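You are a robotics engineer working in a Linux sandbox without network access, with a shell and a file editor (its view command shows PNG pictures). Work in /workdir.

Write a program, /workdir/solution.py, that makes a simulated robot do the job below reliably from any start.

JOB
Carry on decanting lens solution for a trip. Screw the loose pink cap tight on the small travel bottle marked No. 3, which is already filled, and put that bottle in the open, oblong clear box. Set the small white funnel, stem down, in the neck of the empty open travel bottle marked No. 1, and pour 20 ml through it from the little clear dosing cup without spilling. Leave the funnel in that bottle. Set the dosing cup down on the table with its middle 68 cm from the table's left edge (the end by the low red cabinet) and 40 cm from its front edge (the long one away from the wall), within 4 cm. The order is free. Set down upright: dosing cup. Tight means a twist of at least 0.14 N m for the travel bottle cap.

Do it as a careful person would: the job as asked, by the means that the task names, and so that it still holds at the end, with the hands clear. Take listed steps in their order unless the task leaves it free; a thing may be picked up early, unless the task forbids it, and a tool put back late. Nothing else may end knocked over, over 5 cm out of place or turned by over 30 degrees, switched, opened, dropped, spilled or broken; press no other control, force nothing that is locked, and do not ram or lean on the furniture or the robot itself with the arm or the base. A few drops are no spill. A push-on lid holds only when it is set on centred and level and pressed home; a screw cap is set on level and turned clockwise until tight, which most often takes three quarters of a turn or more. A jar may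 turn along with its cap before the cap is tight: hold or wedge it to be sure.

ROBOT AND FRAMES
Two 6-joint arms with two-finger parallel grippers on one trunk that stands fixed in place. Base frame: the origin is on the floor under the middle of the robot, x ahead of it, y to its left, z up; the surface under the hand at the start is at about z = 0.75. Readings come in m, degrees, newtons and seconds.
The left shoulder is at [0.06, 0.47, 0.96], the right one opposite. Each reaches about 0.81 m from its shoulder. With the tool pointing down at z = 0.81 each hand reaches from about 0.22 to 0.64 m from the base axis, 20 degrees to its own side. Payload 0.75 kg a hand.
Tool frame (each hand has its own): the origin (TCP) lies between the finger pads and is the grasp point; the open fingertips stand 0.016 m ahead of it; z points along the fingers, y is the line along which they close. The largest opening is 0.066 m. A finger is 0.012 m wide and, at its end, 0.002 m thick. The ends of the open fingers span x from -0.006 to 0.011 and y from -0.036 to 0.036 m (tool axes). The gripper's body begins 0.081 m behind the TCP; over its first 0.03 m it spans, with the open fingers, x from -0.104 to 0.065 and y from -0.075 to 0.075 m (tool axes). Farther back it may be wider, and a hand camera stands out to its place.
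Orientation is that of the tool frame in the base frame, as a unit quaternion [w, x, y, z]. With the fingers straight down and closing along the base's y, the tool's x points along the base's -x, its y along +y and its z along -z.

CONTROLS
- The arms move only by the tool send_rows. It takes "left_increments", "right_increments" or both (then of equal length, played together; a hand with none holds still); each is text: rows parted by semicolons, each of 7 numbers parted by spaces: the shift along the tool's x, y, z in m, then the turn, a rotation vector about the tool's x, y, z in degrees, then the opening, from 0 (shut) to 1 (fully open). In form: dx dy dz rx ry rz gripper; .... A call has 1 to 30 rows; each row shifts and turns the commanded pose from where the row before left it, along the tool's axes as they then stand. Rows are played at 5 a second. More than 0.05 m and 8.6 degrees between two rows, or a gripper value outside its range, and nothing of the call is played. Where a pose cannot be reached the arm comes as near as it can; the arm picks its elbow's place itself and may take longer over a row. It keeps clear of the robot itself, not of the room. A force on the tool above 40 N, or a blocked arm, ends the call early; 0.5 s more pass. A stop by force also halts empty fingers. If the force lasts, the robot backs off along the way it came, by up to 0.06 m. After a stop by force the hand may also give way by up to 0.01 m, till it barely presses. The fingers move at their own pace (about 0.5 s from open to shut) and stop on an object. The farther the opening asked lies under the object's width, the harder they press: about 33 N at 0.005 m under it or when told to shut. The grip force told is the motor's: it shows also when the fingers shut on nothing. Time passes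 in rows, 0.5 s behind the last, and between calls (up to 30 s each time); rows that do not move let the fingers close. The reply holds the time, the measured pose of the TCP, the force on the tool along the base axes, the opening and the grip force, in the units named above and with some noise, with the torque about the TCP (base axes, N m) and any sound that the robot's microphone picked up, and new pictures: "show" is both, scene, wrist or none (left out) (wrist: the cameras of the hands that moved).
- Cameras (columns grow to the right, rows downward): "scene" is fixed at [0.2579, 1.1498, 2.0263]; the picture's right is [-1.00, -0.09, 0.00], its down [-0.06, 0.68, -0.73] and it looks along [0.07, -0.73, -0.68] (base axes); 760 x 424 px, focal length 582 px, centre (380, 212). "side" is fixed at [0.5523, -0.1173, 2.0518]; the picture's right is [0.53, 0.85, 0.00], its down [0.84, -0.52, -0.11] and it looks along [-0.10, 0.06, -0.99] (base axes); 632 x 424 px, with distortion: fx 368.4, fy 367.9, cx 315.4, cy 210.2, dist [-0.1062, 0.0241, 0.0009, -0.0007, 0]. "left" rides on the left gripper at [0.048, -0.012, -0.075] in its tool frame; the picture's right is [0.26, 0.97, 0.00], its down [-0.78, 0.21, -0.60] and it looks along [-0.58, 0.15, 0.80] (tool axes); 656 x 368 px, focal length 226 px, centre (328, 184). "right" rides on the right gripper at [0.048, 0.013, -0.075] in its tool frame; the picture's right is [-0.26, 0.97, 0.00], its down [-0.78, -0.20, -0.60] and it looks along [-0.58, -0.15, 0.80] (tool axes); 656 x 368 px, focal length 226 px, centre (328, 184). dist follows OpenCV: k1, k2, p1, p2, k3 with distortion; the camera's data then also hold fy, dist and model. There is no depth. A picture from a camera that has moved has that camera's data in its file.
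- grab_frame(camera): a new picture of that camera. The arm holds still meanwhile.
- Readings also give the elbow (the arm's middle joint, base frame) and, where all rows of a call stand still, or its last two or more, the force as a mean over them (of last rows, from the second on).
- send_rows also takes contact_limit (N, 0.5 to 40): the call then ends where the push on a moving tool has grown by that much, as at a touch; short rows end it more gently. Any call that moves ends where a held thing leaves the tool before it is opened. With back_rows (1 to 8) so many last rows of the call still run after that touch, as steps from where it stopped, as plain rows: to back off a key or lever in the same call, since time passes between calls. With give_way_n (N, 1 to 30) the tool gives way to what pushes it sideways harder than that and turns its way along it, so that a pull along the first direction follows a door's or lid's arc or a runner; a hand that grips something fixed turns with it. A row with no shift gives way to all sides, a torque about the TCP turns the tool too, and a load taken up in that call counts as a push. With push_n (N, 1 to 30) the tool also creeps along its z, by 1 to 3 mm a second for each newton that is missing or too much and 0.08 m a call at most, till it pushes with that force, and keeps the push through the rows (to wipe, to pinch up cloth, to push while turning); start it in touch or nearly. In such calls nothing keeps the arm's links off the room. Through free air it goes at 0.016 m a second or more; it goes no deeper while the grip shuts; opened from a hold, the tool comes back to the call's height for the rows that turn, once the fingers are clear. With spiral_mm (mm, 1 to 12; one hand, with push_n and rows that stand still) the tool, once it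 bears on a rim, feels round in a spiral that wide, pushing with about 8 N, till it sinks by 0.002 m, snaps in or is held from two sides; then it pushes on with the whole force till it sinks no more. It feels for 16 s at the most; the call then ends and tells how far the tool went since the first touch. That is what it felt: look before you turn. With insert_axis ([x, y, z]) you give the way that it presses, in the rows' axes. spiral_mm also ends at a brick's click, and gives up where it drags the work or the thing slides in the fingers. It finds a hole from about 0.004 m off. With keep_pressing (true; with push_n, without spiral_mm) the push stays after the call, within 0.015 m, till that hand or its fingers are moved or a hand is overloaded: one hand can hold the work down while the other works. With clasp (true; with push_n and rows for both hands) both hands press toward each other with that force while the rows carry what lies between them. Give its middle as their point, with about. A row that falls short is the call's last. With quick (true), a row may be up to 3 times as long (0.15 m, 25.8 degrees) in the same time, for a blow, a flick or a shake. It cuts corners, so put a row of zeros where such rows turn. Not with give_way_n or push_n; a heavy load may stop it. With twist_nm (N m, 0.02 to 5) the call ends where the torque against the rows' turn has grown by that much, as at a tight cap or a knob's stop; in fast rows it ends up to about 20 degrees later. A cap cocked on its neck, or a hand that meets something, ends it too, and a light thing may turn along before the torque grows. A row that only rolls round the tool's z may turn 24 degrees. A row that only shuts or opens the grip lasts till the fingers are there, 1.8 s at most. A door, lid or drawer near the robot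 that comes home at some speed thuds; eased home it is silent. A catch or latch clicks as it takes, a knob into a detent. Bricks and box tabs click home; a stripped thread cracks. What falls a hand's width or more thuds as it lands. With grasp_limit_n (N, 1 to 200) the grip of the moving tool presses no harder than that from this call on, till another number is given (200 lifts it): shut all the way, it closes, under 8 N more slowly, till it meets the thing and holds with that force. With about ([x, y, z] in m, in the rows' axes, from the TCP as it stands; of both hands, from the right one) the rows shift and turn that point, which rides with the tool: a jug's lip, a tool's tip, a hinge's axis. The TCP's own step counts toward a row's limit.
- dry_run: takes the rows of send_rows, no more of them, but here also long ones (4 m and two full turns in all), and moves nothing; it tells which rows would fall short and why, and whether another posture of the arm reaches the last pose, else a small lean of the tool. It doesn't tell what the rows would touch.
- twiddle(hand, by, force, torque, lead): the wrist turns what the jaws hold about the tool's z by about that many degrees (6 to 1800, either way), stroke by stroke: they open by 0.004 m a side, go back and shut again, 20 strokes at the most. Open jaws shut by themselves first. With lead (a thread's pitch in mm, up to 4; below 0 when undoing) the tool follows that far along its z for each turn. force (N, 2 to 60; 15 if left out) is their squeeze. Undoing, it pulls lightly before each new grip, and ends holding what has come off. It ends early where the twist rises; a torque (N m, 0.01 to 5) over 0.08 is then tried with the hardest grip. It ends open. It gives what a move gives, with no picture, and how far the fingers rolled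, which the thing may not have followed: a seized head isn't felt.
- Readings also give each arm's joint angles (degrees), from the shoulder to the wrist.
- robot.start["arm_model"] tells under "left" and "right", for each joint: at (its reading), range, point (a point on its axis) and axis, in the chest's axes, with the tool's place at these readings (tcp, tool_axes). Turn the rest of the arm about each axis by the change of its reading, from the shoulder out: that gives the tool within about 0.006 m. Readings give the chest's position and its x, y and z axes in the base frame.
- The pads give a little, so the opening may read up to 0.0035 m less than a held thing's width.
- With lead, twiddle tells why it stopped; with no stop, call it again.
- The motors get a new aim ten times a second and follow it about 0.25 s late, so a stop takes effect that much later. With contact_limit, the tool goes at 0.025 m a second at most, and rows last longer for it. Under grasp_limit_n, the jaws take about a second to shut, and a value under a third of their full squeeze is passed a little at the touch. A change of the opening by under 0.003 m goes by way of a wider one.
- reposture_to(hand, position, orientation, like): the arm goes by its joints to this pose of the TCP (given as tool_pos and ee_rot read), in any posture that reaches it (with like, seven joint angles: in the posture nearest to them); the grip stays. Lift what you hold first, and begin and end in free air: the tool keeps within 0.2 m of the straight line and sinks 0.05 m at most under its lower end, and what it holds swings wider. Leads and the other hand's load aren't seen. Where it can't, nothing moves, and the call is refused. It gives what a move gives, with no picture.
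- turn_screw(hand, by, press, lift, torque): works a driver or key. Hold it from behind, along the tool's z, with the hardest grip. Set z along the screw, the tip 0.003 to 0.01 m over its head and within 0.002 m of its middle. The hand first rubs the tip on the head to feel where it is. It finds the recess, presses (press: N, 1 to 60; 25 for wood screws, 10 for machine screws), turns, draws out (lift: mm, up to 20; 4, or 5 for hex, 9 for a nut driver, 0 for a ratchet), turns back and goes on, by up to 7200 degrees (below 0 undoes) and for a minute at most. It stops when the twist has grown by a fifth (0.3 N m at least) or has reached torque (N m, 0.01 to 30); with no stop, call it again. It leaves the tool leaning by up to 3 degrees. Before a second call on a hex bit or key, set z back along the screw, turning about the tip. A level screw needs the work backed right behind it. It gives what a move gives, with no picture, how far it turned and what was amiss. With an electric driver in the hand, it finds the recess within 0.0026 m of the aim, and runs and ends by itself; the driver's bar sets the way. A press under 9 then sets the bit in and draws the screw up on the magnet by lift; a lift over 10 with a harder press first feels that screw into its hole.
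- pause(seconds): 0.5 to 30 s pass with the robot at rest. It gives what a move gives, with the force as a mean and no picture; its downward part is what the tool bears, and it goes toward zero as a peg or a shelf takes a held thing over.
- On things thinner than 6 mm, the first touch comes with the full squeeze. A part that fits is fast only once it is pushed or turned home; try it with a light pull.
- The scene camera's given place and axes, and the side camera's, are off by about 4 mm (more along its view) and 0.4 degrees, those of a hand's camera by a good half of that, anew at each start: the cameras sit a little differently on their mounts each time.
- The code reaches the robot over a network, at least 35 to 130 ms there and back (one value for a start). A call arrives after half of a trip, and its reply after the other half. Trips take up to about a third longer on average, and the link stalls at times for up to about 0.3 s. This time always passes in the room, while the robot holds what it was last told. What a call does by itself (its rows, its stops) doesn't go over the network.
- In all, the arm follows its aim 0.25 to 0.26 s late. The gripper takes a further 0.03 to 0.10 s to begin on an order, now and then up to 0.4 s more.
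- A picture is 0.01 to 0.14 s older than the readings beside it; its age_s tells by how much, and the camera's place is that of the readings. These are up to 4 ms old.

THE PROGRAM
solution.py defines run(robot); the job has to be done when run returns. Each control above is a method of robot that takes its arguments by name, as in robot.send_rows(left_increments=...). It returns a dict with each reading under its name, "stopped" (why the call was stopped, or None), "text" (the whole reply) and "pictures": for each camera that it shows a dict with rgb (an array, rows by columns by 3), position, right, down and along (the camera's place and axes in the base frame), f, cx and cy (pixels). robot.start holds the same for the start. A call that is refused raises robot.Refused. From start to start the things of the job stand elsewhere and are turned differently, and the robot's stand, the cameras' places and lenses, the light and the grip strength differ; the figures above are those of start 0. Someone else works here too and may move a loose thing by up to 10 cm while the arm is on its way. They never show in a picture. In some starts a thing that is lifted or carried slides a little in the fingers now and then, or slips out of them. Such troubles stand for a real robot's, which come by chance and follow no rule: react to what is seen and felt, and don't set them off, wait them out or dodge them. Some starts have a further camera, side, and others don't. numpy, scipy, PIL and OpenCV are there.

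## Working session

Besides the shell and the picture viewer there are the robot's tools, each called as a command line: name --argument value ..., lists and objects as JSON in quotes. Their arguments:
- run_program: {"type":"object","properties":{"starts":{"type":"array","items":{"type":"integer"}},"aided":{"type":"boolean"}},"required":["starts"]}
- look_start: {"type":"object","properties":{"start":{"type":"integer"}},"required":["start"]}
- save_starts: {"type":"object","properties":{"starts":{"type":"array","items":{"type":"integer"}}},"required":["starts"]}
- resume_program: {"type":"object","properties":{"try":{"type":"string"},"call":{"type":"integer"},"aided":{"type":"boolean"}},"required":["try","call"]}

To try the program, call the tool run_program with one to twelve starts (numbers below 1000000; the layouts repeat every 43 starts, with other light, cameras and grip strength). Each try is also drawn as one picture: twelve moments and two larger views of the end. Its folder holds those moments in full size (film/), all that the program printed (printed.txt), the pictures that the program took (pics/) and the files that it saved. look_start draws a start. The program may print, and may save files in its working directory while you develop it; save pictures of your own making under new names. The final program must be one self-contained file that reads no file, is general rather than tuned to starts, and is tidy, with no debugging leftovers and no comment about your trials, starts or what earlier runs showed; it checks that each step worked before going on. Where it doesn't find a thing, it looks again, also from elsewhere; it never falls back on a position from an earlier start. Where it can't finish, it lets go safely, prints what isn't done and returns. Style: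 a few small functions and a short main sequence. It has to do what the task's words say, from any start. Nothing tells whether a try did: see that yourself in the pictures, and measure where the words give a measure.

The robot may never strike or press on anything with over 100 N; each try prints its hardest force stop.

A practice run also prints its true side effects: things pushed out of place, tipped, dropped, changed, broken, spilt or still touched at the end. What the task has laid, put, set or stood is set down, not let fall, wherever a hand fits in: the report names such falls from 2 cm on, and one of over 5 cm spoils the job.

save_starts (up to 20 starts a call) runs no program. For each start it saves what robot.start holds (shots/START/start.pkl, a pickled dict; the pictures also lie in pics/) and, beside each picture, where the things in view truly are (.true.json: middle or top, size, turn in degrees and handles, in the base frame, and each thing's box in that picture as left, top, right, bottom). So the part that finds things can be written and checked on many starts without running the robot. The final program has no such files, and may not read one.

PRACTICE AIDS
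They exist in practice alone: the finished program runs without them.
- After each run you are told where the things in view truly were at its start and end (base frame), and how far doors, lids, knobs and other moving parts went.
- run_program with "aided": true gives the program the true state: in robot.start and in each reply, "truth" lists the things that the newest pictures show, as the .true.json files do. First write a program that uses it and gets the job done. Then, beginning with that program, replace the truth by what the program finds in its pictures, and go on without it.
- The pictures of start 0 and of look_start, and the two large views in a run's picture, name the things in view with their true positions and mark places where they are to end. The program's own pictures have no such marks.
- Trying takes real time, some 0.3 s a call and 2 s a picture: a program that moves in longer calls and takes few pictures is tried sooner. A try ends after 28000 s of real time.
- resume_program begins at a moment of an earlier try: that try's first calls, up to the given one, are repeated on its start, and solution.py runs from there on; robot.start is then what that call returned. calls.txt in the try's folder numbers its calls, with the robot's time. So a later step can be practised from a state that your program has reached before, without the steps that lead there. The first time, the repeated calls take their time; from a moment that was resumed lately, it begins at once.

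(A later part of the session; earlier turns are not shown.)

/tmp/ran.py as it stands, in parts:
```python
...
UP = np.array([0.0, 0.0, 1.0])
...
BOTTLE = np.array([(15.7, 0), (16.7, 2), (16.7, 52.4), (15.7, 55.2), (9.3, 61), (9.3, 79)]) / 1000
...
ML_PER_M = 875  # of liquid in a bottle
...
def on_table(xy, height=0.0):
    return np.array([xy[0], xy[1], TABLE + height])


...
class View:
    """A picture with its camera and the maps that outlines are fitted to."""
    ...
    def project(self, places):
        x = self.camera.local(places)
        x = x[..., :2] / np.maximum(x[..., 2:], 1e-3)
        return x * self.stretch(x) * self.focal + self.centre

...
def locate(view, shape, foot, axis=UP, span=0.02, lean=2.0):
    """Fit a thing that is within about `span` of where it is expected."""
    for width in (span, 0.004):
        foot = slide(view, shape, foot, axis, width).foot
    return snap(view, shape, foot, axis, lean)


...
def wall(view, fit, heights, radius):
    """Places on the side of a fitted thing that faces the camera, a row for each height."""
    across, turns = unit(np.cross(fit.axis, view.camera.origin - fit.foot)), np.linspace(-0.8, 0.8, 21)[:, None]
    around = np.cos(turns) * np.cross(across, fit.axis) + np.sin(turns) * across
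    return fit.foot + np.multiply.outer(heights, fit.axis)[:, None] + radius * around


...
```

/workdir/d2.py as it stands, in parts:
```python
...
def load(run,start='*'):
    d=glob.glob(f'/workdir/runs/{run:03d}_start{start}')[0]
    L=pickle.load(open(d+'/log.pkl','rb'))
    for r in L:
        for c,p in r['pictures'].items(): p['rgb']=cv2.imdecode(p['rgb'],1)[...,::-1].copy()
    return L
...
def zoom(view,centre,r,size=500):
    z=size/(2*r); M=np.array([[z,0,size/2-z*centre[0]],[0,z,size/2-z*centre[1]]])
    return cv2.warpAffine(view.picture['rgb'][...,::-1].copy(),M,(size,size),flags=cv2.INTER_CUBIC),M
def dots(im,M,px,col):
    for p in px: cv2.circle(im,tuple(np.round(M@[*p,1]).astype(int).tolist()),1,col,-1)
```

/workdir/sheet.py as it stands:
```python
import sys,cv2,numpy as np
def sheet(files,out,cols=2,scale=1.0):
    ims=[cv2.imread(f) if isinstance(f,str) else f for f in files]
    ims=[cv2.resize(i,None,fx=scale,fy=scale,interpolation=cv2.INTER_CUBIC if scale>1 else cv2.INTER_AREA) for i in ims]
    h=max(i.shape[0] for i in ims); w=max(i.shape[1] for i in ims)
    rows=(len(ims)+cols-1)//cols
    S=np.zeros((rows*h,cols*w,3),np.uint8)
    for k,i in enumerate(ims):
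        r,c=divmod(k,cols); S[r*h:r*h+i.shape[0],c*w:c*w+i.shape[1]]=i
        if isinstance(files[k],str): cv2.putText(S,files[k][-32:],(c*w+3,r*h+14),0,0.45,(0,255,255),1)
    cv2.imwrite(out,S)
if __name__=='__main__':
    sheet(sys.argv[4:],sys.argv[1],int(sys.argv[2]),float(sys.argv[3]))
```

View /workdir/v.png

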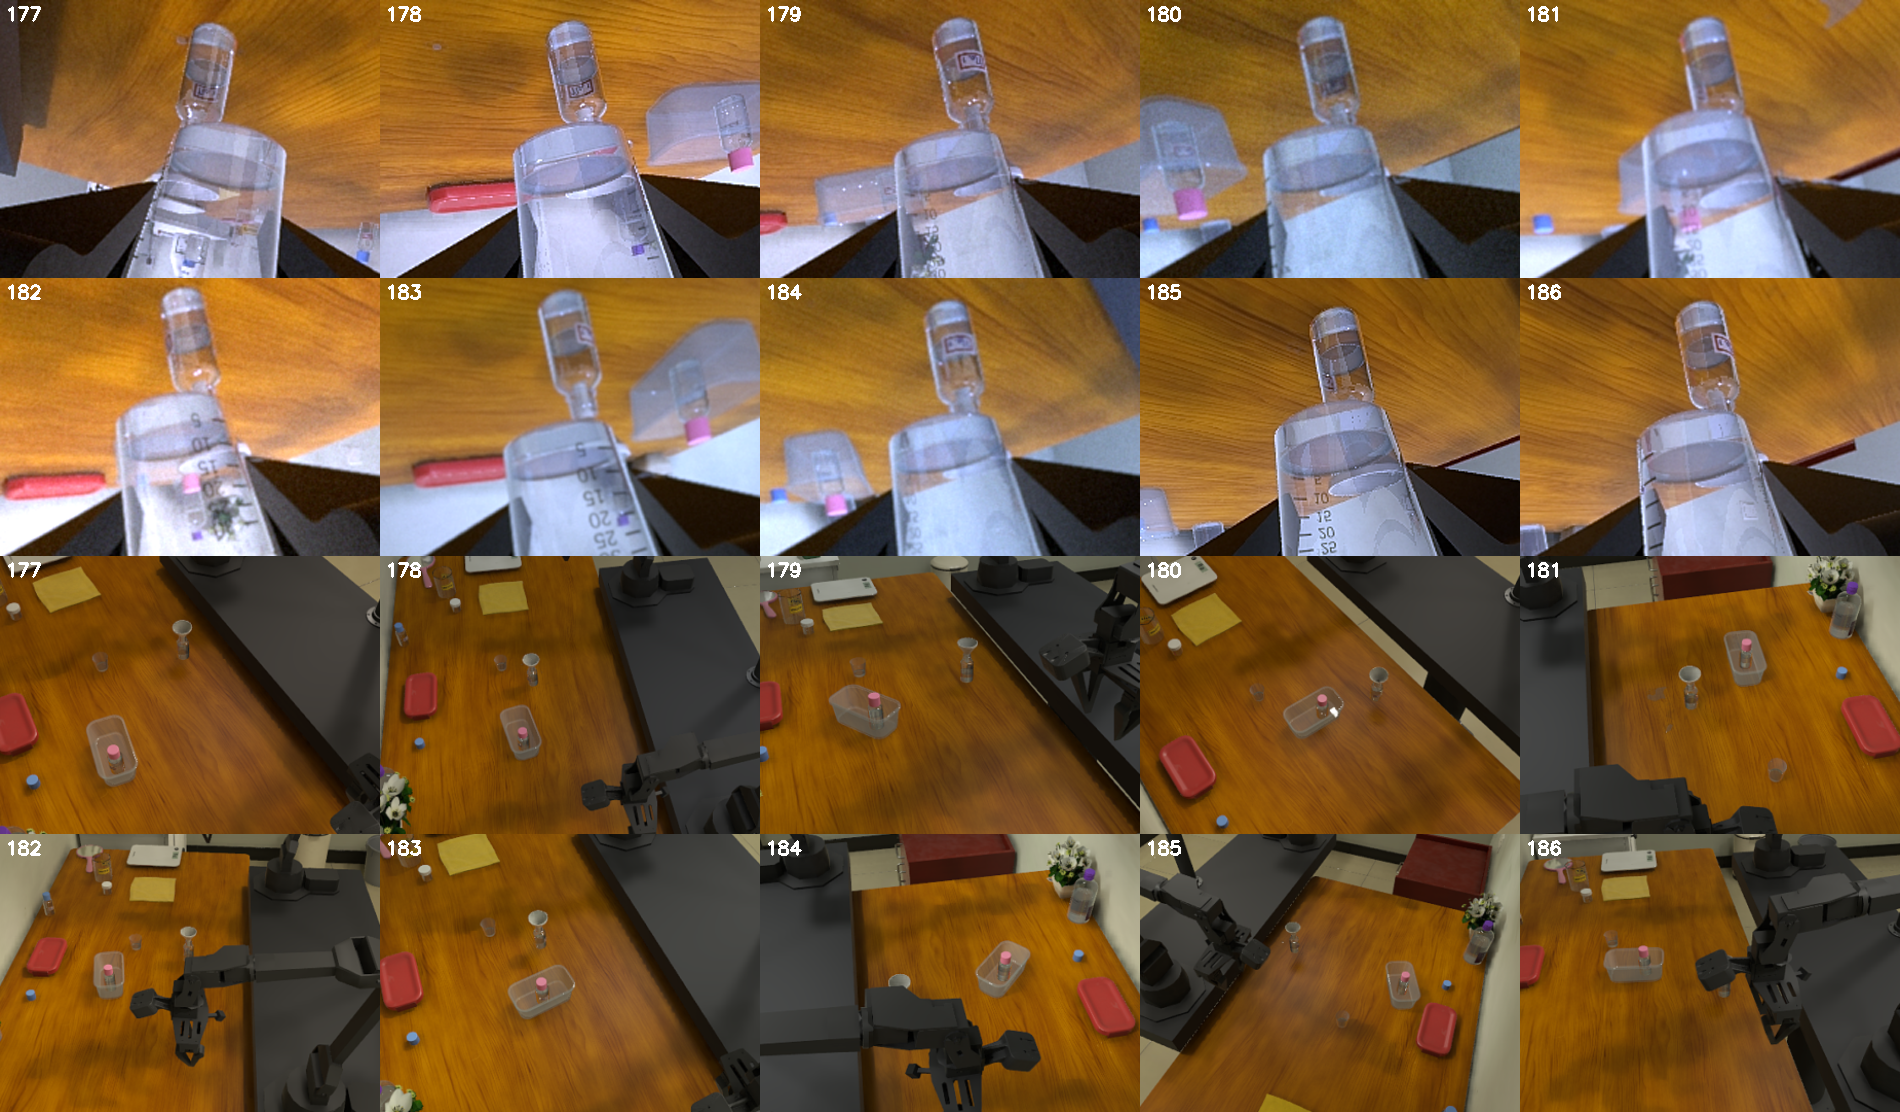

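View /workdir/o.jpg

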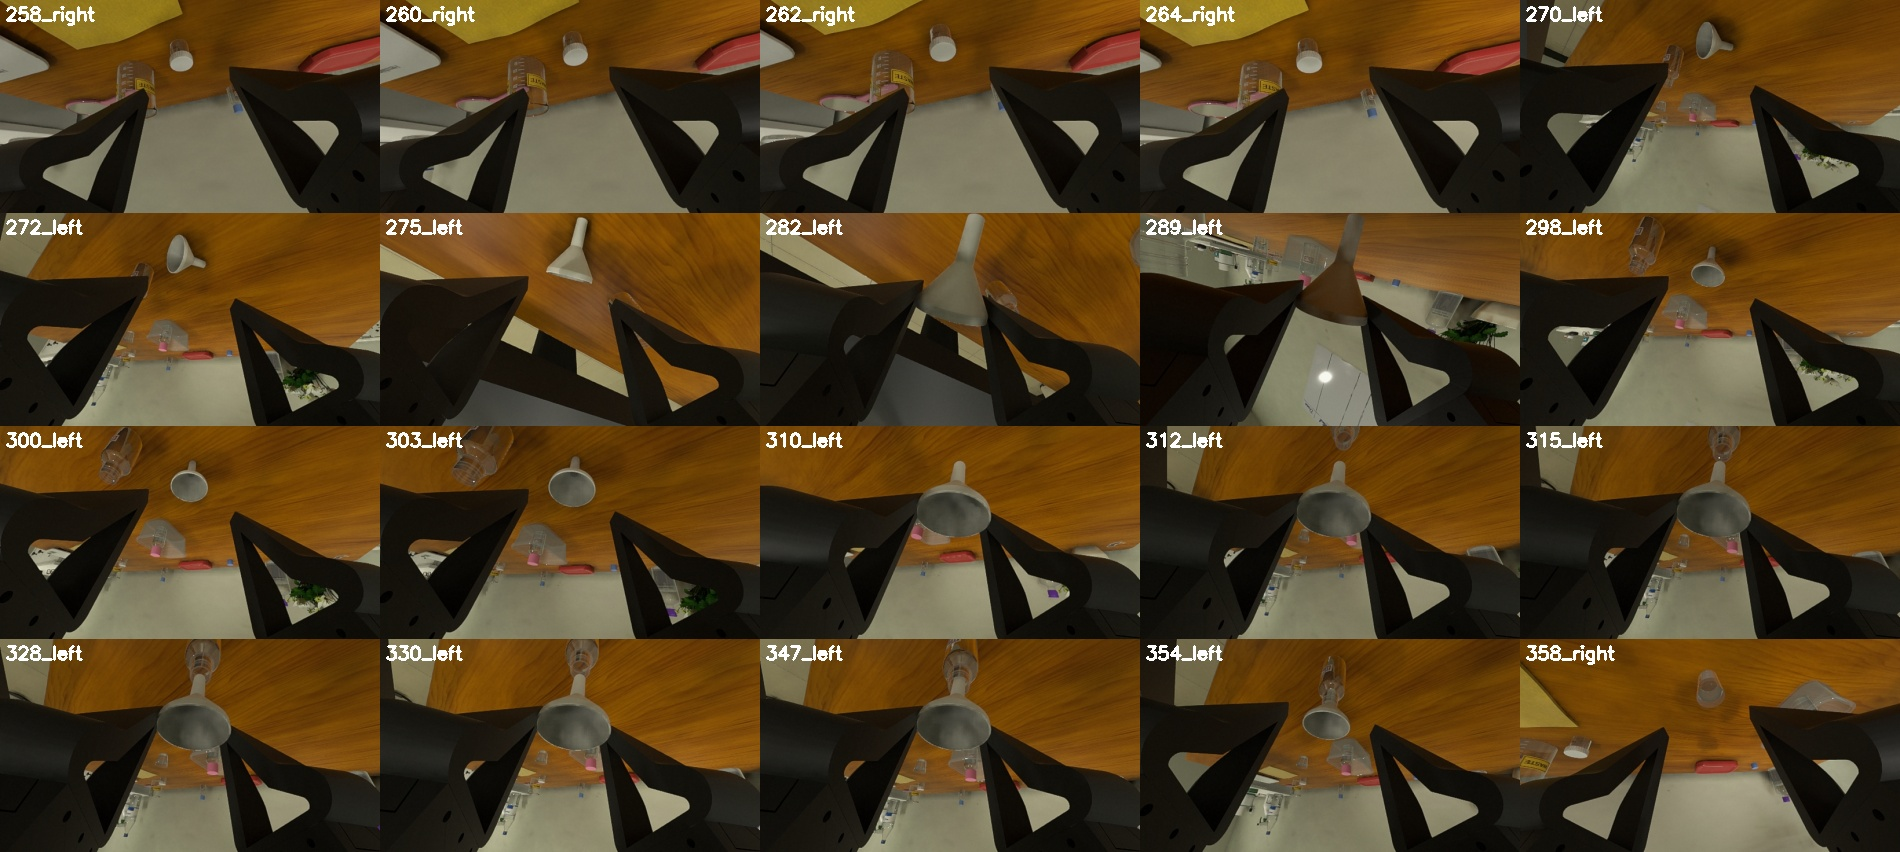

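```bash
cd /workdir; cat > t87.py <<'E'
from d2 import *
def V(f):
    p=json.load(open(f[:-4]+'.json')); p['rgb']=cv2.imread(f)[...,::-1].copy(); return View(p)
ims=[]
for s,n,b in ((177,330,(.299,-.209)),(178,346,(.477,-.16)),(185,433,(.293,-.104))):
    f=glob.glob(f'runs/074_start{s}/pics/{n}_*.png')[0]; v=V(f); fit=locate(v,BOTTLE,on_table(b),span=0.04)
    im,M=zoom(v,v.project([fit.foot+0.03*UP])[0],45,600); im=np.clip(im.astype(float)*[2,1.4,1.3],0,255).astype(np.uint8)
    for ml in (15,20,25,30):
        px=v.project(wall(v,fit,np.array([ml/ML_PER_M]),-0.0155))[0]; dots(im,M,px,(0,255,0)); cv2.putText(im,str(ml),tuple(np.round(M@[*(px[px[:,0].argmax()]+[6,0]),1]).astype(int).tolist()),0,0.6,(0,255,0),2)
    cv2.putText(im,str(s),(5,20),0,0.7,(255,255,255),2); ims.append(im)
cv2.imwrite('v.png',np.hstack(ims))
E
python3 t87.py
```

```text
(no output)
```

View /workdir/v.png

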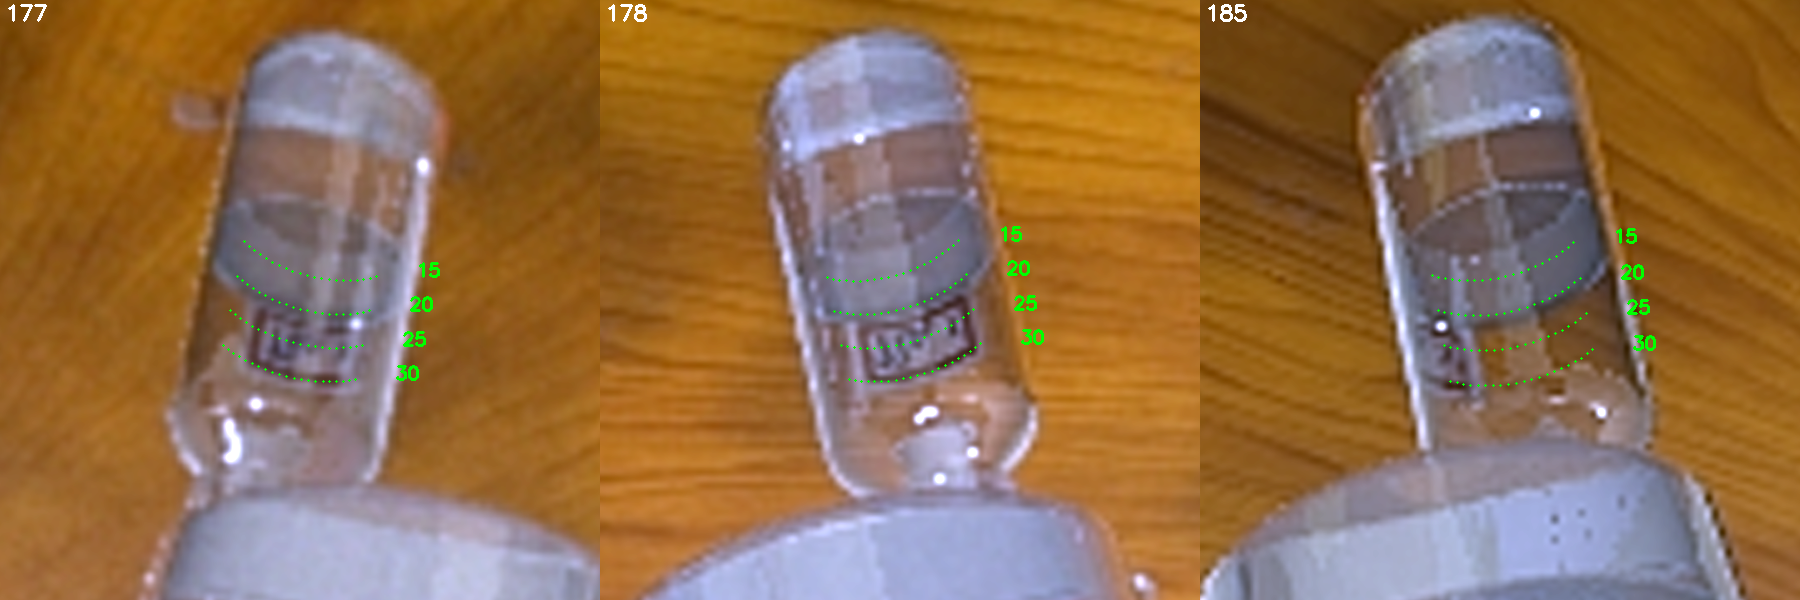

